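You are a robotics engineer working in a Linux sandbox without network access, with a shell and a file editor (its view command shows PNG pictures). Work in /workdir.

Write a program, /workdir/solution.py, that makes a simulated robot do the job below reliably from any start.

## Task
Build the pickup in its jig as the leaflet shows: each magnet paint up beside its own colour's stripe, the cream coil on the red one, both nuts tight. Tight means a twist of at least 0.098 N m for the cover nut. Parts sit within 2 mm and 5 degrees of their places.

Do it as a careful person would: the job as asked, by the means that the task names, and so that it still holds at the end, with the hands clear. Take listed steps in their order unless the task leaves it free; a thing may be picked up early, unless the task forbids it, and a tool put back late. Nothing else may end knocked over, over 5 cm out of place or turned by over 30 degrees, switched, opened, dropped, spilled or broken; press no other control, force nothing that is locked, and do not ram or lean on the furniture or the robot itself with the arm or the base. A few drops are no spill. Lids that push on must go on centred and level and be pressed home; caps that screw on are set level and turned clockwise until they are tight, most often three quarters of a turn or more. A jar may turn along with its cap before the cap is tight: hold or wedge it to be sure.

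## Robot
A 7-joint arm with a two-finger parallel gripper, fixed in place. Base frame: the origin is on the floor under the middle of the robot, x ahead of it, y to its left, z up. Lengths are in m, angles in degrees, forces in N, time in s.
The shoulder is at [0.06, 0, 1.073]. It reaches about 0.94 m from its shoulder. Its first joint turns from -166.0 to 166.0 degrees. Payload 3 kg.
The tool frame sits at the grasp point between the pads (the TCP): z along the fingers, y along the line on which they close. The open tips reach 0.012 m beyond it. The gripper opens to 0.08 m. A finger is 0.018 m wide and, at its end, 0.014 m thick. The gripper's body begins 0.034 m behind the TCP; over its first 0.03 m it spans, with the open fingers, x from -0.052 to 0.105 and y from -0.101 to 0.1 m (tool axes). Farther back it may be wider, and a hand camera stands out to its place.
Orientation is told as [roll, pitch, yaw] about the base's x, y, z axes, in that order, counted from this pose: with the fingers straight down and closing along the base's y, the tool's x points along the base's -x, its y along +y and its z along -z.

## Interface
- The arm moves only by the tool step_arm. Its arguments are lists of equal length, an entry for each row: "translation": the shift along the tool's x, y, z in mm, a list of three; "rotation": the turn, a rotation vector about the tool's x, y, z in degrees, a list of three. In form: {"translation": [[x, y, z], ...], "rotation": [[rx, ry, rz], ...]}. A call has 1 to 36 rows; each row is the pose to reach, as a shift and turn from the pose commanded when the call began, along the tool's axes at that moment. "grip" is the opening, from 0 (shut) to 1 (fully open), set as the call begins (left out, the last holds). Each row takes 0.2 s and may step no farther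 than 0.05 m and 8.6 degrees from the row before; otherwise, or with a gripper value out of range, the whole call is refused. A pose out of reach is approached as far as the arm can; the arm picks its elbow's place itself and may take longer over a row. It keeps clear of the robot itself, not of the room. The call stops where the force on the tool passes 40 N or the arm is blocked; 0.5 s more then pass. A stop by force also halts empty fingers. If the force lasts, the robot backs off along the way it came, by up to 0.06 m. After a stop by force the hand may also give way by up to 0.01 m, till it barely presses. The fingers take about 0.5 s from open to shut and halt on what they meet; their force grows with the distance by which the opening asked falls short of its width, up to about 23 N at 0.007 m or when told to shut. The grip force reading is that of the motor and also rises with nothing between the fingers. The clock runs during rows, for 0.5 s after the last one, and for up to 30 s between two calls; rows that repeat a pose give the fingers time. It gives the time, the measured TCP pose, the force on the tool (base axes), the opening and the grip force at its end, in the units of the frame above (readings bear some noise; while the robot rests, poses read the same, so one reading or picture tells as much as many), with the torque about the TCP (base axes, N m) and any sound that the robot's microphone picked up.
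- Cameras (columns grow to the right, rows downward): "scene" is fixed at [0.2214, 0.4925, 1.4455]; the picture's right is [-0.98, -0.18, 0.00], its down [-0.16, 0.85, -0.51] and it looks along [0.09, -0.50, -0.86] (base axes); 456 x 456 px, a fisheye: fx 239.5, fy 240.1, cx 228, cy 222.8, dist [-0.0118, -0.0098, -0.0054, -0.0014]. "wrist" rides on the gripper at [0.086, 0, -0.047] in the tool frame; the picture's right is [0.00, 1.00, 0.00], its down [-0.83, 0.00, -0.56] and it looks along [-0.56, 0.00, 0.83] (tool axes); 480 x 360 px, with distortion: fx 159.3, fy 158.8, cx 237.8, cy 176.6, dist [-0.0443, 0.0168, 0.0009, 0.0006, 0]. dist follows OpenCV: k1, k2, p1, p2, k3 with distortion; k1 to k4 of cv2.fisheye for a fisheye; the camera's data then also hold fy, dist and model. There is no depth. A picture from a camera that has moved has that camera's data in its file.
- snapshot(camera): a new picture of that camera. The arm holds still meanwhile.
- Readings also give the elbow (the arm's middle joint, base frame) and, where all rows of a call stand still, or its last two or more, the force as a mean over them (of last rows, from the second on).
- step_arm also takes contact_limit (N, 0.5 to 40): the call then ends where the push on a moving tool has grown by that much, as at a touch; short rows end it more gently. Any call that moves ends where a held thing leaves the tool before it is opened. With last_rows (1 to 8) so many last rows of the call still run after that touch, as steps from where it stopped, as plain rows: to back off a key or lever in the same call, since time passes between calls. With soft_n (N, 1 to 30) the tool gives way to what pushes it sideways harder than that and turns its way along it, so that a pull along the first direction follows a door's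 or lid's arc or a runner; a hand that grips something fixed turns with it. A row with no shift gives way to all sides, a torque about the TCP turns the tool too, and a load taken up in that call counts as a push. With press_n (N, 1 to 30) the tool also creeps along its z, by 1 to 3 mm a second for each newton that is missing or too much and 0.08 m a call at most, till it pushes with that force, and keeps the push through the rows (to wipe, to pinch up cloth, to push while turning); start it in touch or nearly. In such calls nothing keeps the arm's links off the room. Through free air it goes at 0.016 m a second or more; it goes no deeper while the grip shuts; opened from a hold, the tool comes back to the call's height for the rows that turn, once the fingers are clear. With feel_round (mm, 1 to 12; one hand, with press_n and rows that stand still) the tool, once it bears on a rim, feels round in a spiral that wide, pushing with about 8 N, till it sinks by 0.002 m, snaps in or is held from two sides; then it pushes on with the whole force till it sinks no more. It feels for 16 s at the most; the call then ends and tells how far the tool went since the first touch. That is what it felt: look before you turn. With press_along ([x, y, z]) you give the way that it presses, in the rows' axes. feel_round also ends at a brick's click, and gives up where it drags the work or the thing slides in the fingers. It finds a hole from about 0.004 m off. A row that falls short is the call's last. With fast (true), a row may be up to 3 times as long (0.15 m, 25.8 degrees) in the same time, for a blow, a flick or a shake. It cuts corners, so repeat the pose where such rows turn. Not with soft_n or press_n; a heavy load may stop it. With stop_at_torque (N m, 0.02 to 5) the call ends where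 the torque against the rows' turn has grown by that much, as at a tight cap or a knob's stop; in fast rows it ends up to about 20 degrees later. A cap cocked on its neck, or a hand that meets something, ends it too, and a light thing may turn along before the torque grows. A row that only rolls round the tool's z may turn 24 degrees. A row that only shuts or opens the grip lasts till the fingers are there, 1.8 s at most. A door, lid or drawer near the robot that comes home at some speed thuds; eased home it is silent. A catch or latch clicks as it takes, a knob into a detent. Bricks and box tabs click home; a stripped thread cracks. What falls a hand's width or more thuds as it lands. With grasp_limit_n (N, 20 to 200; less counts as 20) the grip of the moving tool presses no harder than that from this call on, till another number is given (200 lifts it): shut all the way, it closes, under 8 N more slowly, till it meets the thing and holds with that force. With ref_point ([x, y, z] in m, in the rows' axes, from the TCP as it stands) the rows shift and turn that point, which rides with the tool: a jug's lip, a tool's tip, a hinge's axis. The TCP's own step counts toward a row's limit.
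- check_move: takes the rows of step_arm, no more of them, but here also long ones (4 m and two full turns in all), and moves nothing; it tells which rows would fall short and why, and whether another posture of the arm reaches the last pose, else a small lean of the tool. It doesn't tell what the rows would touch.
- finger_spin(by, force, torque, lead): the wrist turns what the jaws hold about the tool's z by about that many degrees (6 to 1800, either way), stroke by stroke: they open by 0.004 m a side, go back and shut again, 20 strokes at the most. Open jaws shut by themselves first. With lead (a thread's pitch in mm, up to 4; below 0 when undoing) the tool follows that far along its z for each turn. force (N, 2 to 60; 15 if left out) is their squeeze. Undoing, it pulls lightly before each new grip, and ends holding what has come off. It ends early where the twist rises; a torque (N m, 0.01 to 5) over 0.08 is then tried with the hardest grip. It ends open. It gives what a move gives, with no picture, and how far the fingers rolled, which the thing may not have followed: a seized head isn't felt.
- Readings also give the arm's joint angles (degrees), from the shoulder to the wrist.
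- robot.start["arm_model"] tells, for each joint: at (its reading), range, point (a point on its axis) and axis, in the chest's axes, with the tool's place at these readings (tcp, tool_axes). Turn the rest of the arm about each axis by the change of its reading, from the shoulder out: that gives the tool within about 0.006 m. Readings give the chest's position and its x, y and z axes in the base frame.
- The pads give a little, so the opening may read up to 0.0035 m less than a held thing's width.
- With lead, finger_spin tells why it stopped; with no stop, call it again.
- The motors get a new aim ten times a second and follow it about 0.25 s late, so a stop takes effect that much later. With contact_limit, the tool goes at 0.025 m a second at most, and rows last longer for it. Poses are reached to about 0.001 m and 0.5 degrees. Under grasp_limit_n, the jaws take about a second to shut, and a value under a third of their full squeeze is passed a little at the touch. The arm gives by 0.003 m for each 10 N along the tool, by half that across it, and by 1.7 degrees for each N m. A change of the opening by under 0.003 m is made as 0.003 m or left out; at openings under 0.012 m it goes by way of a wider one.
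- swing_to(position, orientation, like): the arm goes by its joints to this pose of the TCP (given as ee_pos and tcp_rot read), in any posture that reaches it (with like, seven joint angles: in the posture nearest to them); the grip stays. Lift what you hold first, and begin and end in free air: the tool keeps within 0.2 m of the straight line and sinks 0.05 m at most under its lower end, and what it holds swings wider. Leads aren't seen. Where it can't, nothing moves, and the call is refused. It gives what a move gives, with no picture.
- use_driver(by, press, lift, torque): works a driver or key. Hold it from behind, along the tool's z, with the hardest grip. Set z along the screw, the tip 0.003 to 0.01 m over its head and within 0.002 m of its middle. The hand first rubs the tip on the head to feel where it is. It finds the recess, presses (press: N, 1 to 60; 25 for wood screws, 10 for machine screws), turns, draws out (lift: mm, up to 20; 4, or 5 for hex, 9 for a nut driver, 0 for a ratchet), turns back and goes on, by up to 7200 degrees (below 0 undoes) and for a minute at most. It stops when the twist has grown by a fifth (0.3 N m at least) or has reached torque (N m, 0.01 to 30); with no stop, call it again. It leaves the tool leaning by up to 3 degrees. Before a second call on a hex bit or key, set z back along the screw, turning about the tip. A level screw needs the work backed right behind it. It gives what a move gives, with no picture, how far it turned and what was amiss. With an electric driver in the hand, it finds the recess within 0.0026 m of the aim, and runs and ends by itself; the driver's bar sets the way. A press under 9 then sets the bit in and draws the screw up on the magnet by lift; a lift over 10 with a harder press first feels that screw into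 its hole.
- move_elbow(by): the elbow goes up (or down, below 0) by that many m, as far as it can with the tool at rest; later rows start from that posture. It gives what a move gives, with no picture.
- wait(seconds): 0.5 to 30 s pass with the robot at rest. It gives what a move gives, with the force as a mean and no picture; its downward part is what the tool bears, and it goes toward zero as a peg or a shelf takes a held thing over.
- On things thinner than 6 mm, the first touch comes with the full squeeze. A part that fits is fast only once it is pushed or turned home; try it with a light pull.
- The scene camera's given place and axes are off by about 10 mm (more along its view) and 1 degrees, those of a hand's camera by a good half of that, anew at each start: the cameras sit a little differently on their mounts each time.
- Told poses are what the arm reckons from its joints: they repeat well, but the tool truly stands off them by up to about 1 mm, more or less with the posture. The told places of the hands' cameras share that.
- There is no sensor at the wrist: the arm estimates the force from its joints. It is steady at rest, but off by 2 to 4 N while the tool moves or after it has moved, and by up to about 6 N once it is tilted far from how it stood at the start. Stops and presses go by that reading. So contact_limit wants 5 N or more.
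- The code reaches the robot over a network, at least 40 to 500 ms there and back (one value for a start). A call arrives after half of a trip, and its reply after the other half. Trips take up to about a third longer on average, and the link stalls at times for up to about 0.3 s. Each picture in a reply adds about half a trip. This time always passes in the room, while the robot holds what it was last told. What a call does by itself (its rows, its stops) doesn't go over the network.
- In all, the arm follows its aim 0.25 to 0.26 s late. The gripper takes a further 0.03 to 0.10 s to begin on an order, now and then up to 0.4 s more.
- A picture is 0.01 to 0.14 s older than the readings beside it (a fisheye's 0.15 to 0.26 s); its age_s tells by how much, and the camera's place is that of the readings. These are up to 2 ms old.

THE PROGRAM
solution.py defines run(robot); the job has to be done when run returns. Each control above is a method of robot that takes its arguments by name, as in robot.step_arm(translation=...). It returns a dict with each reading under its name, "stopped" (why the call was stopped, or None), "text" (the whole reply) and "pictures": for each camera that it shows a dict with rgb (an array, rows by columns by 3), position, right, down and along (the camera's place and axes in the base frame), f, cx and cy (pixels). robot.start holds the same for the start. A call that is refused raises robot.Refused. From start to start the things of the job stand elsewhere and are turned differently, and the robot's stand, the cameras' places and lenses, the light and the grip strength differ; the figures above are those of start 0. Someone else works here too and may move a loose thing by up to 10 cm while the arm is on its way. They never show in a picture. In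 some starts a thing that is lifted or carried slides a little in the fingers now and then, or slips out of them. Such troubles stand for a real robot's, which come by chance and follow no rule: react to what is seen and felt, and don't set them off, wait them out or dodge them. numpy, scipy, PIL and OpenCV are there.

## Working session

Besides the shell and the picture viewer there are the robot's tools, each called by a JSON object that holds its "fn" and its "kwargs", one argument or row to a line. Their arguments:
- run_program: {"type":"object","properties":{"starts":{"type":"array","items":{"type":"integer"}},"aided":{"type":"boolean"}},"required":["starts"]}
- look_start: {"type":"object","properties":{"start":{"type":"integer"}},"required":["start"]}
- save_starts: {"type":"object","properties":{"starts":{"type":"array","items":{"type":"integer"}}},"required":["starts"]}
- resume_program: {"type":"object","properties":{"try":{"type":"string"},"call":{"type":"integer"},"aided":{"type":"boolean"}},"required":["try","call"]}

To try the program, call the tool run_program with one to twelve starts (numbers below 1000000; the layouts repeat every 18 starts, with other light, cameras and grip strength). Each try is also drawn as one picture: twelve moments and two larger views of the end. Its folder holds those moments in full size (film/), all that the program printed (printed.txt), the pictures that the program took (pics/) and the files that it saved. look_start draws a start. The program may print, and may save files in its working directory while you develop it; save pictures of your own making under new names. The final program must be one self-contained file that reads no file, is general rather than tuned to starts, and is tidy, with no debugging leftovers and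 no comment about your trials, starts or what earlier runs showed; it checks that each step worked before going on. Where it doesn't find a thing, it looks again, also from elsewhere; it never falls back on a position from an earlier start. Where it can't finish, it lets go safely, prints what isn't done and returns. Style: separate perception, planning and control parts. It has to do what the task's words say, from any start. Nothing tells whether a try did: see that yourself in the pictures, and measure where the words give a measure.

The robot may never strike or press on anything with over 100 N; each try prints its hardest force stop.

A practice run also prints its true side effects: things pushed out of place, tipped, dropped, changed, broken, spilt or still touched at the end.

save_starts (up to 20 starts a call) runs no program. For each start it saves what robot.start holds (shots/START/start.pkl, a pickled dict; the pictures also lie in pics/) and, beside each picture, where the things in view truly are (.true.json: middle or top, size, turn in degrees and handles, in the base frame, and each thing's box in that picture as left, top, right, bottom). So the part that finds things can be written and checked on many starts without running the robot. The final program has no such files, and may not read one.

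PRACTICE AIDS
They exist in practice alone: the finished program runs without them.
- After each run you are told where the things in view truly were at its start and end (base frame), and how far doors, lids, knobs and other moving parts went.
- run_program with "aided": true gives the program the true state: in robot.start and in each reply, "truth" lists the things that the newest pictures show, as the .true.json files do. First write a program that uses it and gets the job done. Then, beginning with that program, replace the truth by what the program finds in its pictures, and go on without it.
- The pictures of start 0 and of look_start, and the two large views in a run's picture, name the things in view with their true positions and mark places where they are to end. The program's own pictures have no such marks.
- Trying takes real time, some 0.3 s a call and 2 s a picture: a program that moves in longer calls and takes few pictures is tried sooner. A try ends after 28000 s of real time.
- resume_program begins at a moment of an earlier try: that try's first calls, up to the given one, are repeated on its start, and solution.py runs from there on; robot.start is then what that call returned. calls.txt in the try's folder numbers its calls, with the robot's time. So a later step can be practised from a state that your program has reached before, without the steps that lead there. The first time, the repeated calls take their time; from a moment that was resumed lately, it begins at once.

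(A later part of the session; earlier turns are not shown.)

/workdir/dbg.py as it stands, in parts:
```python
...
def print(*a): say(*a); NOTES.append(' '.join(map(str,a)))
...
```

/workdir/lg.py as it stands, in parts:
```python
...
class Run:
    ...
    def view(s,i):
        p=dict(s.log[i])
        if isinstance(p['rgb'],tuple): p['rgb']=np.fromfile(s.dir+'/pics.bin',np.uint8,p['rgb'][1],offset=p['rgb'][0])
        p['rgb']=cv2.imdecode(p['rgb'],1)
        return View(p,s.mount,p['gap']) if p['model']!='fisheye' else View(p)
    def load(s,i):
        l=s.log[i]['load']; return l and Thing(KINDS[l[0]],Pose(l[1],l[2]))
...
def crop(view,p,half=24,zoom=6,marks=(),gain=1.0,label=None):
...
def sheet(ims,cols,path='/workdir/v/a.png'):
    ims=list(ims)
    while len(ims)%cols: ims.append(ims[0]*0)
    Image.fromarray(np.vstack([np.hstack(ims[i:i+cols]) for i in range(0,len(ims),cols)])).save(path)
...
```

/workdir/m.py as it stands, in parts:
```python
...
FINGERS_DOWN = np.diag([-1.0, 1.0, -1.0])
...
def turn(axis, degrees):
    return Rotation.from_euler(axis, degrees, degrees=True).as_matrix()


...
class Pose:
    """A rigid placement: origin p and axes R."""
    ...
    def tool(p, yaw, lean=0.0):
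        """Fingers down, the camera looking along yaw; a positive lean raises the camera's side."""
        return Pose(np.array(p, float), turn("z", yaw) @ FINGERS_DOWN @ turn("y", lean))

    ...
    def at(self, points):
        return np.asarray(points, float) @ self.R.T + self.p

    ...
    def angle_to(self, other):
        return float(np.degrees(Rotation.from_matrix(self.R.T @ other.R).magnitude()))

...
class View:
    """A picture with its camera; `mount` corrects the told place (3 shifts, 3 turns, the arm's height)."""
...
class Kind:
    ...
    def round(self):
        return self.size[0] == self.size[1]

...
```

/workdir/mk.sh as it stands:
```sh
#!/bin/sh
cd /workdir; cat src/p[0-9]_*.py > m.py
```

```bash
cd /workdir; cat src/p6_find.py; ls runs | tail -20
```

```text
# ======================================================================================
# Perception: finding the parts on the bench
# ======================================================================================

def materials_of(tint):
    """How much each cell looks like each material, from its tint relative to the bare bench."""
    light, red, blue = np.moveaxis(tint, -1, 0)
    warm = red - blue
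    grey = ramp(warm, 0.15, 0.3) * ramp(-warm, -1.0, -0.8)
    layers = {
        "pale": grey * ramp(light, -0.35, 0.05),
        "dark": grey * ramp(-light, 0.0, 0.3),
        "steel": grey * ramp(light, -0.55, -0.25),
        "wood": ramp(warm, 0.7, 0.9) * ramp(-red, -1.1, -0.8),
        "brass": ramp(-blue, 0.5, 0.7) * ramp(-red, -0.9, -0.7),
        "red": ramp(red, 0.8, 1.2),
        "blue": ramp(-warm, 0.35, 0.65),
    }
    layers["wood or paint"] = np.minimum(ramp(warm, 0.6, 0.8) + layers["blue"], 1.0)
    return layers


class Mosaic:
    """Several views laid on one sheet; at the right height (mm over the bench) they agree on what lies there."""

    def __init__(self, views, sheet):
        self.views, self.sheet = views, sheet
        self.ranges = np.array([np.linalg.norm(sheet.points - view.camera.p, axis=-1) for view in views], np.float32)

    def tints(self, height):
        for view in self.views:
            colours, seen = self.sheet.lay(view, BENCH_Z + height * MM)
            yield tint_of(colours) - view.bench_tint, seen

    @lru_cache(12)
    def materials(self, height, voters=5):
        """What the nearest views agree on."""
        tints, seen = map(np.array, zip(*self.tints(height)))
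        nearest = np.argsort(np.where(seen, self.ranges, np.inf), 0)
        turns = np.arange(voters)[:, None, None] % np.maximum(seen.sum(0), 1)
        votes = np.take_along_axis(tints, np.take_along_axis(nearest, turns, 0)[..., None], 0)
        return materials_of(np.sort(votes, 0)[voters // 2] * seen.any(0)[..., None])

    @lru_cache(16)
    def clear(self, height):
        """The cells through which some view shows the bare bench."""
        bare = np.any([seen & (ranges < 0.45) & (np.abs(cv2.blur(tint[..., 1] - tint[..., 2], (3, 3))) < 0.15)
                       for (tint, seen), ranges in zip(self.tints(height), self.ranges)], 0)
        return self.sheet.opened(bare, 4 * MM)

    def rings(self, height, radius):
        """For each cell, how well the edges round it follow a circle, whatever their contrast."""
        cell = self.sheet.cell / MM
        grain, total = 0.0, 0.05
        for (tint, seen), ranges in zip(self.tints(height), self.ranges):
            smooth = cv2.GaussianBlur(tint * np.float32([1, 2.5, 2.5]), (0, 0), 0.7 / cell)
            down, across = np.gradient(smooth, cell, axis=(0, 1))
            slope, weight = across + 1j * down, seen * (0.15 / ranges) ** 3
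            grain = grain + weight * (slope ** 2).sum(2) / ((np.abs(slope) ** 2).sum(2) + 0.025 ** 2)
            total = total + weight
        steps = np.arange(-int((radius + 2) / cell), int((radius + 2) / cell) + 1) * cell
        around = steps + 1j * steps[:, None]
        band = np.exp(-0.5 * ((np.abs(around) - radius) / 0.6) ** 2)
        kernel = band / band.sum() * np.exp(2j * np.angle(around))
        return sum(cv2.filter2D(part(grain / total), -1, part(kernel)) for part in (np.real, np.imag))

    def find(self, kind, support, allowed=True, count=1):
        """The likeliest things of a kind that stand `support` mm over the bench, on the allowed cells."""
        height, level = support + kind.face, BENCH_Z + support * MM
        if kind is POLE:
            return [Thing(kind, Pose.level(self.sheet.points[spot]).at_height(level), 3 * score)
                    for score, spot in self.sheet.peaks(self.rings(height, 4.6) * allowed, count, 9 * MM)]
        shown = allowed & ~self.clear(height) if kind.small else allowed
        placements = self.sheet.search(
            {material: self.materials(height)[material] * shown for _, material, *_ in kind.pattern},
            lambda mean: sum(weight * mean(*term) for weight, *term in kind.pattern),
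            [0] if kind.round else range(0, 180, 10 if kind.small else 6), count, apart=0.9 * kind.size[1] * MM)
        things = []
        for score, pose in placements:
            face = pose.at_height(BENCH_Z + height * MM).p
            views = sorted((view for view in self.views if view.sees(face)),
                           key=lambda view: np.linalg.norm(view.camera.p - face))[:4]
            if score > 0.3 and views:
                pose, met = fit_pose(views, kind.outline, pose.at_height(level),
                                     (3, 3, 0, 0, 0, 0 if kind.round else 6), (3.5, 2.5, 1.5))
                things.append(Thing(kind, pose, score + met))
        return things


class Survey:
    """What a set of views shows of the bench: the loose parts, and the height of whatever else is there."""

    CREDIBLE, CERTAIN = 1.1, 1.7
    TALLEST = 0.27
    CARDS_FROM, CARD_SLOPE = 0.14, 1.4    # behind this line stand the leaflets, leaning back

    def __init__(self, views, jig, built, wanted, phantoms, earlier):
        self.sheet = Sheet(bench_frame(jig), 0.51, 0.30, 1.5 * MM)
        self.mosaic = Mosaic(views, self.sheet)
        self.front = int(np.median(np.argmax(self.mosaic.clear(0), 0)))
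        self.built, self.phantoms = built, phantoms
        self.things = [Thing(JIG, jig.at_height(BENCH_Z)), *built]
        for kind in (HOLDER, COVER, BASEPLATE, CREAM_COIL, BLACK_COIL, *MAGNETS):
            if kind in wanted or kind is HOLDER:
                self.find_large(kind)
        self.find_rest()
        self.ground = self.measure_ground()
        self.find_small([NUT], wanted.count(NUT))
        self.find_small([POLE, LYING_POLE], wanted.count(POLE))
        if earlier:    # what has come since is a fallen part
            self.ground = np.minimum(self.ground, earlier.ground)

    @cached_property
    def clutter(self):
        """Points on the tops and sides of all that is no known part, and along the bench's front edge."""
        tops = np.dstack([self.sheet.points[..., :2], ndimage.maximum_filter(self.ground, 3)])[::3, ::3]
        points = [tops[tops[..., 2] > BENCH_Z], self.sheet.points[self.front, ::3]]
        for z in BENCH_Z + np.arange(0.012, self.TALLEST, 0.012):
            higher = tops[..., 2] > z
            points.append(tops[higher & ~ndimage.binary_erosion(higher, border_value=1)] * (1, 1, 0) + z * UP)
        return np.vstack(points)

    def depth(self, points):
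        """How far behind the bench's front edge points are."""
        return self.sheet.frame.local(points)[..., 1] - self.sheet.y[self.front]

    @property
    def loose(self):
        return [thing for thing in self.things if thing.kind not in (JIG, HOLDER) and thing not in self.built]

    def of_kind(self, *kinds):
        return [thing for thing in self.things if thing.kind in kinds]

    def keep(self, found, count):
        """Adds the most credible finds, of which no two share a spot; faint ones that proved false stay out."""
        kept = []
        found = [thing for thing in found if thing.belief > self.CERTAIN or not any(
            thing.kind is other.kind and flat_distance(thing.pose.p, other.pose.p) < 6 * MM for other in self.phantoms)]
        for thing in sorted(found, key=lambda thing: -thing.belief):
            if thing.belief > self.CREDIBLE and all(flat_distance(thing.pose.p, other.pose.p) > 9.4 * MM for other in kept):
                kept.append(thing)
        self.things += kept[:count]

    def find_large(self, kind):
        allowed = ~footprints(self.things, self.sheet) & (self.depth(self.sheet.points) > 0)
        supports = (0, REST.size[2]) if kind in MAGNETS else (0,)
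        self.keep([thing for support in supports for thing in self.mosaic.find(kind, support, allowed)], 1)

    def find_rest(self):
        """The rest lies squarely under the magnets while both are on it; they hide much of it then."""
        raised = [thing.pose for thing in self.loose if thing.kind in MAGNETS and thing.pose.p[2] > BENCH_Z]
        allowed = ~footprints([thing for thing in self.things if thing.kind not in MAGNETS], self.sheet)
        if len(raised) == 2:
            middle = Pose((raised[0].p + raised[1].p) / 2, raised[0].R).at_height(BENCH_Z)
            self.things.append(Thing(REST, middle))
        else:
            self.keep(self.mosaic.find(REST, 0, allowed), 1)

    def find_small(self, kinds, count):
        """Small parts may be on the bench, on the jig, or on or in the holder."""
        if not count:
            return
        open_ground = self.sheet.shrunk(self.ground == BENCH_Z, 6 * MM) & (self.mosaic.ranges.min(0) < 0.29)
        places = [(self.mosaic, 0, open_ground & ~footprints(self.things, self.sheet, 1.0))]
        for base in self.of_kind(JIG, HOLDER):
            length, width, height = base.kind.size
            sheet = Sheet(base.pose, (length + 30) * MM / 2, (width + 30) * MM / 2, MM)
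            mosaic = Mosaic(self.mosaic.views, sheet)
            allowed = base.footprint(sheet, 2.0) & ~footprints([t for t in self.things if t is not base], sheet)
            places += [(mosaic, support, allowed) for support in ((10, height) if base.kind is HOLDER else (height,))]
        self.keep([thing for kind in kinds for mosaic, support, allowed in places
                   if kind.round or support == 0
                   for thing in mosaic.find(kind, support, allowed, count + 2 if kind.round else 4)], count + 2)

    def measure_ground(self):
        """Heights of all that is bigger than a nut and no known part, carved out by the lines of sight."""
        bulk = ~self.mosaic.clear(0) & ~footprints(self.things, self.sheet, 6.0)
        bulk[:self.front + 6] = False
        bulk = standing = self.sheet.opened(bulk, 14 * MM)
        heights = np.zeros(bulk.shape)
        for height in (20, 40, 60, 90, 130):
            heights[standing] = height * MM
            standing = standing & ~self.mosaic.clear(height)
        heights[standing] = self.TALLEST
        cards = np.minimum(self.CARD_SLOPE * self.sheet.cell * np.cumsum(bulk, 0), self.TALLEST) * bulk
        heights = np.where(self.sheet.y[:, None] > self.CARDS_FROM, cards, heights)
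        heights[:self.front] = -BENCH_Z
        return BENCH_Z + heights


POLE_GLINT = 1.1 * MM    # a pole's near bevel shines and its far one is hidden, so its top seems this much nearer


def recognise(thing, views):
    """The pose in which close views show a thing near where it is thought to be, and how well they do (0 to 1)."""
    kind = thing.kind
    if kind is POLE:
        sheet = Sheet(thing.pose, 14 * MM, 14 * MM, 0.2 * MM)
        near = np.hypot(*np.meshgrid(sheet.x, sheet.y)) < 5 * MM
        pole, = Mosaic(views, sheet).find(kind, (thing.pose.p[2] - BENCH_Z) / MM, near)
        towards = heading(bearing(np.mean([view.camera.p for view in views], 0) - pole.pose.p))
        return Pose(pole.pose.p - POLE_GLINT * towards, thing.pose.R), pole.belief / 3
    return fit_pose(views, kind.outline, thing.pose, (10, 10, 0, 0, 0, 0 if kind.round else 10), (5, 3, 2, 1.5))


def rounder_ahead(coil, view):
    """From a view over a coil's middle: how much fuller the corners at its -x end are than those at its +x end."""
    fuller = 0.0
    for x, y in product((-1, 1), repeat=2):
        outward = heading(bearing((x, y)))
        points = [[(47.65 * x, 11.2 * y, 14.2) - depth * outward + aside * np.cross(UP, outward) for aside in (-1.5, 0, 1.5)]
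                  for depth in (0.4, 3.1, 5.8)]
        outside, corner, inside = view.sample(view.project(coil.pose.at(np.array(points) * MM))).mean(1)
        fuller -= x * np.clip((corner - outside) @ (inside - outside) / (((inside - outside) ** 2).sum() + 1), 0, 1)
    return fuller


def seated_pose(thing, views):
    """The pose in which the views show a large part in its seat; None if they don't."""
    outline = studs_outline if thing.kind is BASEPLATE else thing.kind.outline
    pose, met = fit_pose(views, outline, thing.pose, (3, 3, 0, 0, 0, 3), (5, 3, 2, 1.5))
    near = flat_distance(pose.p, thing.pose.p) < 2 * MM and pose.angle_to(thing.pose) < 3
    return pose if near and met > (0.2 if thing.kind is COVER else 0.45) else None
027_start110
027_start111
027_start113
027_start114
027_start116
027_start117
028_start1015
028_start1018
028_start1019
028_start1020
028_start1021
028_start1022
029_start114
030_start1020
031_start1023
031_start1024
031_start1025
031_start1027
031_start1033
031_start1036
```

```bash
cd /workdir; sh mk.sh; cat > t50.py <<'E'
from lg import *
for f in sorted(glob.glob('shots/*/start.pkl'))[:8]:
    s=pickle.load(open(f,'rb')); v=View(s['pictures']['wrist'])
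    rd=Pose(np.array(s['ee_pos']),turn('xyz',s['tcp_rot'])@FINGERS_DOWN)
    print(f,(v.tool.p-rd.p)*1000,round(v.tool.angle_to(rd),2))
r=Run(31,1027)
for i in range(1,140):
    p=r.log[i]
    if p['model']=='fisheye': continue
    told=View(dict(p,rgb=np.zeros((2,2,3))),r.mount if i>14 else np.zeros(7))
    a=Pose(*p['aim'])
    print(i,p['call'],p['tag'][-28:],((told.tool.p-a.p)*1000).round(1),Rotation.from_matrix(told.tool.R@a.R.T).as_rotvec(degrees=True).round(2))
E
python3 t50.py | cut -c1-130 | head -150; head -c 1500 runs/031_start1027/calls.txt
```

```text
shots/0/start.pkl [1.671 0.778 0.431] 0.2
shots/1/start.pkl [-0.046  1.271  0.099] 0.1
shots/10/start.pkl [0.297 1.232 0.494] 0.04
shots/11/start.pkl [ 0.907 -0.648  0.213] 0.07
shots/12/start.pkl [1.248 0.954 0.187] 0.13
shots/13/start.pkl [ 0.831 -0.557  0.156] 0.06
shots/14/start.pkl [ 0.441 -0.974  0.375] 0.16
shots/15/start.pkl [0.278 0.987 0.377] 0.08
2 5 recover/measure_jig [ 0.  -0.1 -0.5] [ 0.11 -0.13 -0.25]
3 8 recover/measure_jig [-0.1 -0.4  0.4] [ 0.36  0.02 -0.16]
4 10 recover/measure_jig [ 0.4  0.5 -0.1] [ 0.38 -0.03 -0.02]
5 12 recover/measure_jig [-0.4 -0.2  0.4] [ 0.46 -0.04 -0.15]
6 14 recover/measure_jig [ 0.1  0.2 -0.1] [ 0.21 -0.17 -0.18]
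7 16 recover/measure_jig [-0.6 -0.7 -0.7] [ 0.15 -0.13 -0.1 ]
8 18 recover/measure_jig [-0.1  0.3  0.1] [-0.   -0.24 -0.13]
9 20 recover/measure_jig [0.  0.5 0.8] [ 0.26  0.12 -0.18]
10 22 recover/measure_jig [ 0.1 -0.1 -0.1] [ 0.04  0.2  -0.28]
11 24 recover/measure_jig [0.4 0.5 0.7] [ 0.03 -0.12 -0.15]
12 26 recover/measure_jig [-0.   0.1 -0.8] [ 0.16 -0.   -0.05]
13 28 recover/look_over_bench [-0.5 -0.   0.9] [ 0.14  0.03 -0.01]
14 30 recover/look_over_bench [ 0.3 -0.2  1.6] [ 0.14  0.05 -0.03]
15 32 recover/look_over_bench [0.8 0.3 0.4] [ 0.15  0.04 -0.02]
16 34 recover/look_over_bench [-0.2 -0.2 -0.3] [ 0.19  0.01 -0.03]
17 36 recover/look_over_bench [-0.3 -0.5 -0.7] [ 0.23 -0.02 -0.04]
18 38 recover/look_over_bench [ 0.  -0.1 -0.5] [ 0.2   0.01 -0.02]
19 40 recover/look_over_bench [-0.5 -0.6 -0.7] [ 0.18 -0.02 -0.05]
20 42 recover/look_over_bench [ 0.3  0.4 -0.5] [ 0.12  0.01 -0.07]
21 44 recover/look_over_bench [ 0.2 -0.3 -0.2] [ 0.13  0.   -0.05]
22 46 recover/look_over_bench [-0.6 -0.  -0.4] [ 0.14 -0.02 -0.  ]
23 48 recover/look_over_bench [-0.4  0.3 -0.4] [ 0.16 -0.11 -0.01]
24 50 recover/look_over_bench [0.4 0.4 0.1] [ 0.17 -0.09 -0.06]
25 52 recover/look_over_bench [ 0.3 -0.3 -0.5] [ 0.16 -0.04 -0.05]
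26 54 recover/look_over_bench [-0.3 -1.  -0.6] [ 0.13 -0.04 -0.05]
27 56 recover/look_over_bench [-0.  -0.5 -0.6] [ 0.08 -0.04 -0.04]
28 58 recover/look_over_bench [0.3 0.1 0.9] [ 0.13 -0.07 -0.04]
29 60 recover/look_over_bench [0.2 0.1 1.1] [ 0.18 -0.05 -0.02]
30 62 ok_over_bench/look_over_work [-1.   0.8  0.2] [ 0.25  0.16 -0.15]
31 64 ok_over_bench/look_over_work [-0.3  0.7  0.1] [ 0.26  0.17 -0.22]
32 66 ok_over_bench/look_over_work [0.2 0.1 0.9] [ 0.27  0.15 -0.23]
33 68 ok_over_bench/look_over_work [-0.   0.1 -0.4] [ 0.31  0.17 -0.22]
34 70 move_aside/visit/inspect [0.2 0.6 0.7] [ 0.16 -0.   -0.19]
35 72 move_aside/pick/take/inspect [-0.2 -0.1 -0. ] [ 0.13  0.   -0.18]
36 75 move_aside/pick/take/lower [-0.4  0.1 -0.2] [ 0.12  0.   -0.17]
37 77 move_aside/pick/take [-0.4  0.1 -0.1] [ 0.12 -0.   -0.18]
38 80 move_aside/set_down [-0.2  0.4 -0.3] [ 0.47 -0.09  0.06]
39 82 move_aside/set_down/lower [-0.1 -0.3 -0.5] [ 0.47 -0.07  0.09]
40 88 look_over_work [ 0.1  0.  -1.4] [0.51 0.35 0.18]
41 90 look_over_work [-0.1 -0.4 -0.1] [ 0.48 -0.04 -0.  ]
42 92 look_over_work [-0.3  0.1  0.4] [0.44 0.   0.05]
43 94 look_over_work [-0.1  0.1 -0.7] [ 0.49 -0.03  0.03]
44 96 fetch/visit/inspect [ 0.5 -0.8 -0.3] [ 0.44 -0.08  0.22]
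45 98 fetch/pick/take/inspect [0.7 0.1 0.4] [ 0.41 -0.06  0.17]
46 101 fetch/pick/take/lower [ 0.3  0.3 -0.4] [ 0.42 -0.07  0.19]
47 103 fetch/pick/take [ 0.2  0.1 -0.6] [ 0.4  -0.1   0.19]
48 106 insert [-0.7  0.1  0.1] [0.49 0.09 0.2 ]
49 108 insert/lower [-0.4  0.  -0.4] [0.47 0.12 0.19]
50 110 insert/feel_in [-0.1  0.2  0.2] [ 0.02 -0.05 -0.05]
51 117 feels_seated/touch [-2.8  1.3 -2.3] [ 0.14  0.   -2.58]
52 120 feels_seated/touch/lower [-0.4  0.5  2. ] [ 0.13 -0.   -2.58]
53 128 look_over_work [-3.2  0.9  1.3] [ 0.2   0.21 -2.84]
54 131 look_over_work [3.5 3.5 0.4] [ 0.2   0.2  -2.84]
55 134 look_over_work [ 3.6 -2.5  0.2] [ 0.29 -0.07 -2.45]
56 137 look_over_work [-3.7 -3.5  0.2] [ 0.29 -0.11 -2.44]
57 148 recover/look_over_bench [ 1.6 -0.7  0.8] [0.18 0.12 0.14]
58 150 recover/look_over_bench [-0.1  0.   0.6] [0.21 0.14 0.14]
59 152 recover/look_over_bench [-0.   0.9  0.1] [ 0.25 -0.15  0.27]
60 154 recover/look_over_bench [0.6 0.8 0. ] [ 0.31 -0.2   0.28]
61 156 recover/look_over_bench [ 0.5  0.4 -0.2] [ 0.35 -0.2   0.24]
62 158 recover/look_over_bench [ 0.4 -0.6 -0.6] [ 0.33 -0.19  0.28]
63 160 recover/look_over_bench [ 0.8  0.  -1.1] [ 0.31 -0.17  0.26]
64 162 recover/look_over_bench [ 0.2  1.1 -0.7] [ 0.23 -0.19  0.25]
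65 164 recover/look_over_bench [-0.1  0.5  0.4] [ 0.27 -0.19  0.28]
66 167 recover/look_over_bench [ 0.6  1.4 -0.1] [ 0.26 -0.24  0.27]
67 169 recover/look_over_bench [ 0.7 -0.  -0.6] [ 0.3  -0.27  0.27]
68 171 recover/look_over_bench [ 0.9 -0.7 -0.1] [ 0.28 -0.28  0.26]
69 173 recover/look_over_bench [ 0.4 -0.7 -0.1] [ 0.28 -0.25  0.27]
70 176 recover/look_over_bench [ 0.8  0.1 -0.9] [ 0.22 -0.24  0.27]
71 179 recover/look_over_bench [-0.8  1.4  0.3] [ 0.25 -0.24  0.3 ]
72 181 recover/look_over_bench [-1.  -0.2  0.7] [ 0.24 -0.25  0.28]
73 183 recover/look_over_bench [-0.2 -0.9  0.5] [ 0.3  -0.23  0.27]
74 186 ok_over_bench/look_over_work [-0.7 -0.1 -0.3] [0.28 0.03 0.09]
75 188 ok_over_bench/look_over_work [-1.1 -0.7  0.4] [0.25 0.04 0.09]
76 190 ok_over_bench/look_over_work [ 0.  -0.1 -0. ] [0.22 0.07 0.06]
77 192 ok_over_bench/look_over_work [-0.1  0.9 -0.5] [0.28 0.05 0.07]
78 194 fetch/visit/inspect [-0.5 -0.8  1.4] [0.3  0.01 0.09]
79 196 fetch/pick/take/inspect [-1.   0.   0.5] [0.18 0.12 0.14]
80 199 fetch/pick/take/lower [ 0.1 -0.2 -0.1] [0.15 0.14 0.15]
81 201 fetch/pick/take [ 0.1 -0.2 -0.1] [0.15 0.17 0.15]
82 204 insert [ 0.6  0.1 -1. ] [ 0.18 -0.06  0.06]
83 206 insert/lower [0.1 0.6 0. ] [ 0.16 -0.1   0.03]
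84 208 insert/feel_in [ 1. -1.  0.] [ 0.06 -0.08 -0.02]
85 211 recover/set_down [ 0.6 -1.7 -0.3] [ 0.17 -0.04  0.13]
86 213 recover/set_down/lower [ 0.4 -0.2  0.4] [ 0.14 -0.04  0.16]
87 222 recover/look_over_bench [1.1 1.7 0.4] [ 0.34 -0.18 -0.31]
88 224 recover/look_over_bench [ 1.5 -0.5  0.8] [ 0.31 -0.14 -0.32]
89 226 recover/look_over_bench [0.4 0.2 0.8] [ 0.33 -0.15 -0.3 ]
90 228 recover/look_over_bench [-0.3 -1.2 -0.1] [ 0.37 -0.18 -0.34]
91 230 recover/look_over_bench [-0.4 -0.1 -0.3] [ 0.34 -0.19 -0.31]
92 232 recover/look_over_bench [-0.2  0.4 -0.3] [ 0.37 -0.18 -0.36]
93 234 recover/look_over_bench [-0.9 -0.5 -0.7] [ 0.38 -0.21 -0.32]
94 236 recover/look_over_bench [-0.1 -0.3  0. ] [ 0.29 -0.21 -0.31]
95 238 recover/look_over_bench [ 0.4 -0.  -0.1] [ 0.28 -0.2  -0.31]
96 240 recover/look_over_bench [-0.6 -0.5  0.2] [ 0.31 -0.2  -0.32]
97 242 recover/look_over_bench [-0.6 -0.3  0.1] [ 0.34 -0.3  -0.29]
98 244 recover/look_over_bench [-0.4  0.5 -0. ] [ 0.32 -0.31 -0.31]
99 246 recover/look_over_bench [-0.7 -0.3 -0.3] [ 0.33 -0.26 -0.32]
100 248 recover/look_over_bench [-0.3 -1.  -0.3] [ 0.26 -0.24 -0.31]
101 250 recover/look_over_bench [ 0.4 -0.8 -0.2] [ 0.26 -0.25 -0.29]
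102 252 recover/look_over_bench [0.8 0.4 0.5] [ 0.3  -0.24 -0.32]
103 254 recover/look_over_bench [0.6 0.4 0.3] [ 0.33 -0.23 -0.33]
104 257 ok_over_bench/look_over_work [-0.4  1.7 -0.2] [ 0.33  0.19 -0.25]
105 259 ok_over_bench/look_over_work [ 0.3  0.2 -0.4] [ 0.3   0.23 -0.25]
106 261 ok_over_bench/look_over_work [ 0.3 -0.4 -0. ] [ 0.33 -0.04 -0.27]
107 263 ok_over_bench/look_over_work [-0.1 -0.2  0.1] [ 0.37 -0.06 -0.28]
108 265 fetch/visit/inspect [-0.1  0.7 -0.3] [ 0.08 -0.1  -0.34]
109 267 fetch/pick/take/inspect [-0.5 -0.1 -0.1] [ 0.07 -0.1  -0.26]
110 270 fetch/pick/take/lower [-0.2  0.8  0.6] [ 0.08 -0.13 -0.27]
111 272 fetch/pick/take [-0.2  0.8  0.5] [ 0.07 -0.13 -0.27]
112 275 insert [-0.1 -0.3  0.3] [ 0.06 -0.33 -0.19]
113 277 insert/lower [0.2 0.3 1. ] [ 0.11 -0.22 -0.15]
114 282 feels_seated/touch [0.2 0.2 0.2] [ 0.1  -0.26 -0.55]
115 285 feels_seated/touch/lower [-0.2  0.3 -0.1] [ 0.07 -0.26 -0.02]
116 291 look_over_work [-0.   0.5 -0.4] [ 0.21 -0.45 -0.11]
117 293 look_over_work [-0.8 -0.3  0. ] [ 0.2  -0.44 -0.11]
118 295 look_over_work [-0.4  0.2  0.1] [ 0.19 -0.42 -0.13]
119 297 look_over_work [0.3 0.  0.4] [ 0.2  -0.43 -0.12]
120 299 fetch/visit/inspect [-0.2 -0.8 -0.3] [ 0.   -0.34 -0.15]
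121 301 fetch/pick/take/inspect [ 0.1  0.3 -0.3] [ 0.03 -0.33 -0.01]
122 304 fetch/pick/take/lower [0.7 0.  0. ] [ 0.03 -0.36 -0.05]
123 306 fetch/pick/take [0.8 0.  0. ] [ 0.02 -0.35 -0.05]
124 309 insert [ 0.1  0.3 -0.3] [ 0.24 -0.43  0.01]
125 311 insert/lower [ 0.5 -0.4  0.4] [ 0.25 -0.42 -0.02]
126 316 feels_seated/touch [0.3 0.5 0.1] [ 0.05 -0.6  -0.2 ]
127 319 feels_seated/touch/lower [ 0.2 -0.2  0.4] [ 0.01 -0.54 -0.2 ]
128 325 look_over_work [-0.6 -0.2 -0.8] [ 0.16 -0.42 -0.27]
129 327 look_over_work [ 0.3  0.4 -0.6] [ 0.13 -0.41 -0.29]
130 329 look_over_work [ 0.3 -0.5  0.7] [ 0.14 -0.41 -0.31]
131 331 look_over_work [-0.6  0.   1.4] [ 0.17 -0.42 -0.29]
132 333 fetch/visit/inspect [ 0.4 -0.4  1.4] [ 0.24 -0.69 -0.08]
133 335 fetch/visit/inspect [ 0.5 -0.6  0.9] [ 0.   -0.7  -0.22]
134 337 fetch/pick/take/inspect [-0.   0.1  0.3] [ 0.06 -0.36 -0.28]
135 340 fetch/pick/take/lower [ 0.1  0.4 -0.3] [ 0.26 -0.8  -0.22]
136 342 fetch/pick/take [ 0.2  0.4 -0.3] [ 0.26 -0.8  -0.23]
137 345 insert [ 0.2  1.  -2. ] [ 0.22 -0.45 -0.47]
138 347 insert/lower [ 0.2 -0.5  0.5] [ 0.12 -0.52 -0.08]
139 352 feels_seated/touch [ 0.1 -0.5 -0.8] [ 0.07 -0.58 -0.21]
1 0.1 s snapshot
2 2.1 s snapshot
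3 5.7 s swing_to
4 6.8 s step_arm
5 6.9 s snapshot
6 10.4 s step_arm
7 12.4 s step_arm
8 12.4 s snapshot
9 13.9 s step_arm
10 14.0 s snapshot
11 15.4 s step_arm
12 15.5 s snapshot
13 16.9 s step_arm
14 17.0 s snapshot
15 20.3 s step_arm
16 20.4 s snapshot
17 22.4 s step_arm
18 22.5 s snapshot
19 25.6 s step_arm
20 25.6 s snapshot
21 27.7 s step_arm
22 27.8 s snapshot
23 30.8 s step_arm
24 30.9 s snapshot
25 33.4 s step_arm
26 33.4 s snapshot
27 40.9 s step_arm
28 41.0 s snapshot
29 42.9 s step_arm
30 43.0 s snapshot
31 44.6 s step_arm
32 44.7 s snapshot
33 46.9 s step_arm
34 47.0 s snapshot
35 48.9 s step_arm
36 49.0 s snapshot
37 50.8 s step_arm
38 50.9 s snapshot
39 53.1 s step_arm
40 53.2 s snapshot
41 55.1 s step_arm
42 55.2 s snapshot
43 57.0 s step_arm
44 57.1 s snapshot
45 59.4 s step_arm
46 59.5 s snapshot
47 61.3 s step_arm
48 61.4 s snapshot
49 63.2 s step_arm
50 63.3 s snapshot
51 65.2 s step_arm
52 65.3 s snapshot
53 67.5 s step_arm
54 67.6 s snapshot
55 70.5 s step_arm
56 70.6 s snapshot
57 72.6 s step_arm
58 72.7 s snapshot
59 75.2 s step_arm
60 75.3 s snapshot
61 78.5 s step_arm
62 78.6 s snapshot
63 80.2 s step_arm
64 80.3 s snapshot
65 82.0 s step_arm
66 82.1 s snapshot
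67 83.7 s step_arm
68 83.8 s snapshot
69 103.8 s step_arm
70 103.8 s snapshot
71 105.8 s step_arm
72 105.9 s snapshot
73 107.4 s step_arm
74 109.8 s step_arm
75 109.9 s snapshot
76 111.3 s step_arm
77 111.4 s snapshot
78 113.0 s step_arm
79 116.0 s step_arm
80
```

```bash
cd /workdir; cat runs/0[23]*/trace.txt | grep -a '  ! ' | sed -e 's/^\[[0-9|]*\] *//' -e 's/F \[[^]]*\] gap [0-9.]*//' -e 's/[0-9.]\+/N/g' | cut -c1-260 | sort | uniq -c | sort -rn | head -40; grep -av waited runs/031_start1027/trace.txt | sed -n 20,75p | cut -c1-220
```

```text
    628 ! step_arm   ['stops so far: N, the hardest at N N']
    265 ! step_arm stopped in row N: the force on the tool changed by as much as was ask  []
    118 ! step_arm stopped in row N: the force on the tool changed by as much as was aske  []
     69 ! finger_spin   ['fingers rolled: N', 'strokes: N']
     20 ! step_arm stopped in row N: the torque grew by the amount asked; the commanded p  []
     19 ! finger_spin the twist at the wrist rose to the torque asked for  ['fingers rolled: N', 'strokes: N', 'stopped: the twist at the wrist rose to the torque asked for']
     17 ! step_arm stopped in row N: the force on the tool changed by as much as was ask  ['stops so far: N, the hardest at N N']
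     11 ! step_arm stopped in row N: the held thing left the tool; the commanded pose is   []
     11 ! step_arm   ['out of reach, approached as far as the arm can: row N (row N: the arm is stretched; short by N m and N degrees)']
      8 ! step_arm stopped in row N: the held thing left the tool; the commanded pose is  []
      7 ! step_arm   ['out of reach, approached as far as the arm can: row N (row N: joint N at its end (N is at the shoulder); short by N m and N degrees)']
      7 ! finger_spin   ['stops so far: N, the hardest at N N', 'fingers rolled: N', 'strokes: N']
      6 ! swing_to   ['stops so far: N, the hardest at N N']
      6 ! step_arm stopped in row N: the force on the tool changed by as much as was aske  ['stops so far: N, the hardest at N N']
      5 ! step_arm stopped in row N: it sank and bears again, or is held from two sides;   ['the tool went since the first touch: [-N, -N, -N]']
      3 ! step_arm stopped in row N: the force on the tool passed its limit at N N (the   ['stops so far: N, the hardest at N N']
      2 ! step_arm stopped in row N: the torque grew by the amount asked; the commanded p  ['stops so far: N, the hardest at N N']
      2 ! step_arm stopped in row N: it sank and bears again, or is held from two sides;   ['the tool went since the first touch: [N, -N, -N]']
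      2 ! step_arm stopped in row N: it sank and bears again, or is held from two sides;   ['the tool went since the first touch: [-N, -N, N]']
      2 ! finger_spin the twist at the wrist rose to the torque asked for  ['stops so far: N, the hardest at N N', 'fingers rolled: N', 'strokes: N', 'stopped: the twist at the wrist rose to the torque asked for']
      1 ! step_arm stopped in row N: the force on the tool passed its limit at N N (the   []
      1 ! step_arm stopped in row N: it sank and bears again, or is held from two sides;   ['the tool went since the first touch: [-N, N, N]']
      1 ! step_arm   ['the tool went since the first touch: [-N, N, -N]']
      1 ! step_arm   ['out of reach, approached as far as the arm can: row N (row N: joint N, N at its end (N is at the shoulder); short by N m and N degrees)']
      1 ! finger_spin the grip shut on nothing  ['fingers rolled: N', 'strokes: N', 'stopped: the grip shut on nothing']
[98|45]       seen baseplate 2 shown 0.86 moved [-0.4 -0.3] -0.0 | true [ 0.  -1.6  0. ] 179.6 tilt 0
[101|46]    lower off [ 0.29  0.33 -0.43]
[103|47]     gap 52.6 grasp [26.  -0.  19.3] tilt 0
[104|47] insert baseplate(0, 0, 0)
[106|48]    held baseplate [ 1.8  1.2 -0.1] tilt 1 vs 0 yaw 180
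[107|48]     ! step_arm stopped in row 6: the force on the tool changed by as much as was aske F [0.8, -0.5, -1.2] gap 0.0526 []
[108|49]     held baseplate [1.  0.8 0. ] tilt 1 vs 0 yaw 180
[108|49]  lower off [-0.39  0.04  2.72]
[108|49]  feel_in
[109|49]     ! step_arm  F [4.8, -5.1, 6.5] gap 0.0526 ['the tool went since the first touch: [-0.0007, 0.0007, -0.0007]']
[110|50]     held baseplate [ 2.9  1.  -0.4] tilt 0 vs 0 yaw -180
[119|51]      ! step_arm stopped in row 9: the force on the tool changed by as much as was aske F [1.5, -1.3, 0.5] gap 0.0 []
[120|52]   lower off [-0.37  0.48  3.42]
[120|52]  touch 0.9
[137|56]   seated baseplate (array([0.2, 0. , 0. ]), -0.4)
[137|56] tick_off baseplate(0, 0, 0)
[137|56] fetch red magnet(0, -12.8, 2)
[137|56]  visit red magnet[-219.    6.    2.]b1.87
[139|56]     short [ 6. 10. -0.] 2 turn 81 57 rows 15 [70.7, 44.7, 11.2, 94.0, -11.5, 42.3, -48.8] []
[139|56] Setback: the arm fell short of its aim
[139|56] recover
[142|56]  look_over_bench
[142|56]   straighten_arm
[192|77]  [('cover', 57, 93, -12, 2.06), ('cream', 166, -155, -12, 1.81), ('black', 218, 25, -12, 1.87), ('red m', -219, 6, 2, 1.86), ('blue ', -222, 60, 2, 1.84), ('magne', -221, 33, -12, 1.0), ('nut', 308, 153, -12, 2.
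[192|77] fetch red magnet(0, -12.8, 2)
[192|77]  visit red magnet[-219.    6.    2.]b1.86
[194|78]      seen red magnet 1 shown 0.96 moved [-0.9  0.6] -0.1 | true [ 1.1 -2.8  0. ] -0.2 tilt 0
[196|79]       seen red magnet 2 shown 0.95 moved [ 0.1 -0. ] -0.0 | true [ 1.  -2.8  0. ] -0.2 tilt 0
[199|80]    lower off [ 0.13 -0.24 -0.11]
[201|81]     gap 21.3 grasp [ 0.   0.  13.8] tilt 0
[202|81] insert red magnet(0, -12.8, 2)
[204|82]    held red magnet [1.5 1.3 3. ] tilt 0 vs 0 yaw 0
[205|82]     ! step_arm stopped in row 9: the force on the tool changed by as much as was aske F [1.2, 0.6, 2.3] gap 0.0213 []
[206|83]     held red magnet [2.  1.2 2.5] tilt 0 vs 0 yaw 0
[206|83]  lower off [0.05 0.64 3.97]
[206|83]  feel_in
[207|83]     ! step_arm stopped in row 3: it sank and bears again, or is held from two sides;  F [1.6, 1.0, 1.1] gap 0.0213 ['the tool went since the first touch: [-0.001, -0.0011, 0.0001]']
[208|84]     held red magnet [1.6 1.3 2.5] tilt 1 vs 1 yaw -0
[208|84] Setback: the red magnet stops short of its seat
[208|84] recover
[209|84]  set_down
[211|85]     held red magnet [2.2 1.  2.7] tilt 0 vs 0 yaw -0
[212|85]      ! step_arm stopped in row 7: the force on the tool changed by as much as was aske F [0.2, -0.2, 1.8] gap 0.0213 []
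[213|86]      held red magnet [2.  0.4 2.8] tilt 0 vs 0 yaw -0
[213|86]   lower off [ 0.38 -0.21  3.31]
[216|86]  look_over_bench
[216|86]   straighten_arm
[263|107]  [('cover', 57, 93, -12, 2.07), ('cream', 166, -155, -12, 1.87), ('black', 218, 25, -12, 1.91), ('red m', 31, -119, -12, 1.86), ('blue ', -222, 60, 2, 1.81), ('magne', -221, 33, -12, 1.54), ('nut', 308, 153, -1
[263|107] fetch red magnet(0, -12.8, 2)
[263|107]  visit red magnet[  31. -119.  -12.]b1.86
[265|108]      seen red magnet 1 shown 0.87 moved [-0.8 -0. ] -0.1 | true [ 1.2 -2.   0. ] -0.2 tilt 0
[267|109]       seen red magnet 2 shown 0.92 moved [ 0.5 -0.5] -0.0 | true [ 0.7 -1.5  0. ] -0.2 tilt 0
[270|110]    lower off [-0.16  0.84  0.63]
[272|111]     gap 21.3 grasp [ 0.   0.  13.8] tilt 0
[273|111] insert red magnet(0, -12.8, 2)
[275|112]    held red magnet [1.7 0.5 0.3] tilt 0 vs 0 yaw 1
```

```bash
cd /workdir; grep -av waited runs/031_start1025/trace.txt | awk '/SLIP/{f=1} f' | grep -a -A75 'fetch nut' | cut -c1-200 | head -110; cat t40.py; cat runs/0[23]*/trace.txt | grep -a 'seen nut' | sed -e 's/.*seen nut//' | awk '{print $1,$3}' | sort | uniq -c
```

```text
[933|348] fetch nut(-61.0, 0, 25)
[933|348]  visit nut[ -1. 177. -12.]b2.08
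[936|349]      seen nut 1 shown 1.00 moved [ 0.2 -0. ] 0.0 | true [-0.2  2.4 -0.5]  tilt 0
[938|350]       seen nut 2 shown 0.98 moved [-0.   0.1] 0.0 | true [-0.1  2.3 -0.5]  tilt 0
[941|351]    lower off [ 0.04 -0.08  0.21]
[943|352]     gap 14.8 grasp [ 0.   0.  16.3] tilt 0
[944|352] insert nut(-61.0, 0, 25)
[947|353]     ! step_arm stopped in row 8: the force on the tool changed by as much as was aske F [-0.1, 0.1, 0.1] gap 0.0148 []
[948|354]  lower off [ 0.3  -0.76  4.42]
[948|354]  screw
[949|354]     ! finger_spin  F [-0.9, 3.0, -1.2] gap 0.0251 ['fingers rolled: 720.0', 'strokes: 5']
[950|354]     ! finger_spin  F [-0.1, -0.2, 0.3] gap 0.025 ['fingers rolled: 720.0', 'strokes: 5']
[951|354]     ! finger_spin  F [1.7, 0.2, -0.1] gap 0.025 ['fingers rolled: 720.0', 'strokes: 5']
[952|354]     ! finger_spin  F [0.8, -0.5, -2.5] gap 0.025 ['fingers rolled: 720.0', 'strokes: 6']
[957|354]   wring 0
[961|354]   wring 0
[964|354]      ! step_arm stopped in row 2: the torque grew by the amount asked; the commanded p F [-0.9, -0.5, 0.3] gap 0.0148 []
[965|354]   wring 1
[972|355]      ! step_arm stopped in row 10: the force on the tool changed by as much as was ask F [-0.2, 0.7, 0.6] gap 0.0 []
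[973|356]   lower off [0.68 0.66 3.57]
[973|356]  touch 1.1
[985|360] tick_off nut(-61.0, 0, 25)
[985|360] fetch nut(61.0, 0, 25)
[985|360]  visit nut[225.  36. -12.]b2.02
[987|361]      seen nut 1 shown 1.00 moved [ 0.4 -0.5] 0.0 | true [-0.2  2.4 -0.5]  tilt 0
[989|362]       seen nut 2 shown 0.99 moved [-0.1  0.1] 0.0 | true [-0.1  2.3 -0.5]  tilt 0
[992|363]    lower off [-0.04 -0.13  0.16]
[994|364]     gap 14.8 grasp [ 0.   0.  16.3] tilt 0
[995|364] insert nut(61.0, 0, 25)
[996|364]  SLIP at [129.  16.  63.] from [224.  36.  16.] dt 2.8 rows 15
[996|364]    ! step_arm stopped in row 9: the held thing left the tool; the commanded pose is  F [0.6, 0.0, -3.1] gap 0.0 []
[996|364] Setback: the nut has slipped from the fingers
[996|364] recover
[999|364]  retrieve
[1020|374]      FOUND nut [193.  58.  -4.] askew tilt 63 bench False down False | true [ 0.5  2.2 -0.1] tilt 90 yaw 5
[1020|374]   lift_off
[1025|376]    lower off [ 0.34  0.3  -0.01]
[1028|377]    set_down
[1030|378]       held nut [ 3.5  1.5 -2.2] tilt 90 vs 0 
[1032|379]        held nut [ 3.6  1.8 -2.1] tilt 90 vs 0 
[1032|379]     lower off [ 0.01 -0.11  0.17]
[1056|389]      FOUND nut [192.  61.  -6.] upright tilt 0 bench True down False | true [-0.7  1.8  2.5] tilt 90 yaw -46
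[1056|389]   visit nut[192.  61. -12.]b3.00
[1058|390]       seen nut 1 shown 0.57 moved [ 0.2 -1.1] 0.0 | true [-0.9  2.9  2.5]  tilt 90
[1058|390]  look_over_bench
[1058|390]   straighten_arm
[1105|411]  [('magne', -168, 133, -12, 1.81), ('nut', 192, 61, -12, 1.6)]
[1105|411] fetch nut(61.0, 0, 25)
[1105|411]  visit nut[192.  61. -12.]b1.60
[1107|412]      seen nut 1 shown 0.43 moved [ 0.6 -1.2] 0.0 | true [-1.2  2.6  2.5]  tilt 90
[1109|413]       seen nut 2 shown 0.44 moved [1.1 2.4] 0.0 | true [-2.2  0.2  2.5]  tilt 90
[1112|414]    lower off [-0.34  0.17 -0.49]
[1114|415]     gap 14.6 grasp [ 0.   0.  16.3] tilt 0
[1115|415] insert nut(61.0, 0, 25)
[1117|416]    held nut [ 5.7 -1.2 -1.9] tilt 90 vs 0 
[1119|417]     held nut [ 5.7 -1.3 -1.9] tilt 90 vs 0 
[1119|417]  lower off [-0.16 -0.06  0.61]
[1119|417]  screw
[1120|417]     ! finger_spin the grip shut on nothing F [-1.0, 0.5, -1.8] gap 0.0031 ['fingers rolled: 240.0', 'strokes: 2', 'stopped: the grip shut on nothing']
[1121|417]     ! finger_spin  F [1.4, 0.6, -2.5] gap 0.0097 ['fingers rolled: 720.0', 'strokes: 5']
[1122|417]     ! finger_spin  F [-0.9, 2.6, -0.4] gap 0.0097 ['fingers rolled: 720.0', 'strokes: 5']
[1123|417]     ! finger_spin  F [1.5, 0.0, -0.6] gap 0.0095 ['fingers rolled: 720.0', 'strokes: 5']
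[1128|417]   wring 0
[1132|417]   wring 0
[1135|417]      ! step_arm stopped in row 2: the torque grew by the amount asked; the commanded p F [-0.1, -0.7, -2.6] gap 0.0029 []
[1136|417]   wring 1
[1143|418]      ! step_arm stopped in row 10: the force on the tool changed by as much as was ask F [0.6, 0.1, -0.1] gap 0.0 []
[1144|419]   lower off [0.64 0.29 2.79]
[1144|419]  touch 0.3
[1156|423] tick_off nut(61.0, 0, 25)
[1160|423] The pickup is built.
from lg import *
def show(S,f,place,half=0.06,path='/workdir/v/a.png',n=4):
    ims=[]
    for w in S.witnesses[-n:]:
        c=place
        im=crop(w.view,c,half=40,zoom=4)
        im2=crop(w.view,c,half=40,zoom=4,marks=[(f.skin,(255,0,255))] if f else [])
        q=np.round(w.foot+(S.sheet.index(c)-w.foot)/w.nearness(c[2])).astype(int)
        e=cv2.getRectSubPix(w.evidence,(90,90),tuple(map(float,q)))
        e=cv2.resize(((e+1)*127).astype(np.uint8),(320,320))[::-1]
        ims.append(np.vstack([im,im2,np.dstack([e]*3)]))
    sheet(ims,len(ims),path)
if __name__=='__main__':
    r=Run(25,6)
    idx=[i for i,p in enumerate(r.log) if p['tag']=='check/look_over_work']
    groups=[idx[k:k+4] for k in range(0,len(idx),4)]
    for k in map(int,sys.argv[1:]):
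        S=survey_of(r,groups[k][0]); seat=BUILD[k]
        built=[Thing(s.kind,r.jig@Pose.level(np.array(s.at)*MM)) for s in BUILD[:k]]
        S.things=[t for t in S.things if t not in S.built]+built; S.built=built
        t0=time.time()
        X=Search(S,Sheet(r.jig.at_height(BENCH_Z),0.2,0.2,MM),[],[r.view(i) for i in groups[k]],[r.view(i) for i in groups[k-1]])
        t1=time.time()
        f=X.find(seat.kind,[r.jig@Pose.level(np.array(s.at)*MM) for s in BUILD[k:] if s.kind is seat.kind] if k%2 else [])
        print(k,seat.kind.name,seat.at,f and ((r.jig.local(f.middle.p)*1000).round(1),round(f.middle.tilt),round(wrap(f.yaw-r.jig.yaw,180)),f.lie,f.paint_down),'%.1f %.1f'%(t1-t0,time.time()-t1))
        show(X,f,r.jig.at(np.array(seat.at)*MM+[0,0,.01]))
      6 1 0.00
      1 1 0.23
      1 1 0.43
      1 1 0.57
      1 1 0.84
      2 1 0.89
      2 1 0.95
      4 1 0.98
     19 1 1.00
      1 2 0.44
      1 2 0.65
      1 2 0.70
      1 2 0.80
      1 2 0.82
      1 2 0.83
      1 2 0.84
      3 2 0.89
      1 2 0.90
      1 2 0.94
      2 2 0.95
      1 2 0.97
      5 2 0.98
      3 2 0.99
      1 2 1.00
```

```bash
cd /workdir; cat > t51.py <<'E'
from lg import *
r=Run(31,1025)
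ims=[]
for i in [361,362,365,366,367,368,369,370,375,380,381,382,383,384,385,390,412,413]:
    p=r.log[i]; t=[t for t in p['truth'] or [] if t['name']=='cover nut']
    c=r.jig.at([0.225,0.036,-0.006]) if i<364 else r.jig.at([0.1925,0.0605,-0.005])
    ims.append(crop(r.view(i),c,half=16 if 'inspect' not in p['tag'] and i!=375 else 32,zoom=8 if 'inspect' not in p['tag'] and i!=375 else 4,label=i))
sheet(ims,6)
print([t for t in r.log[390]['truth'] if t['name']=='cover nut'])
E
python3 t51.py
```

```text
[{'name': 'cover nut', 'centre': [0.672, 0.238, 0.748], 'size': [0.015, 0.015, 0.011], 'yaw': -46.0, 'tilt': 90, 'foot_top_z': [0.737, 0.759]}]
```

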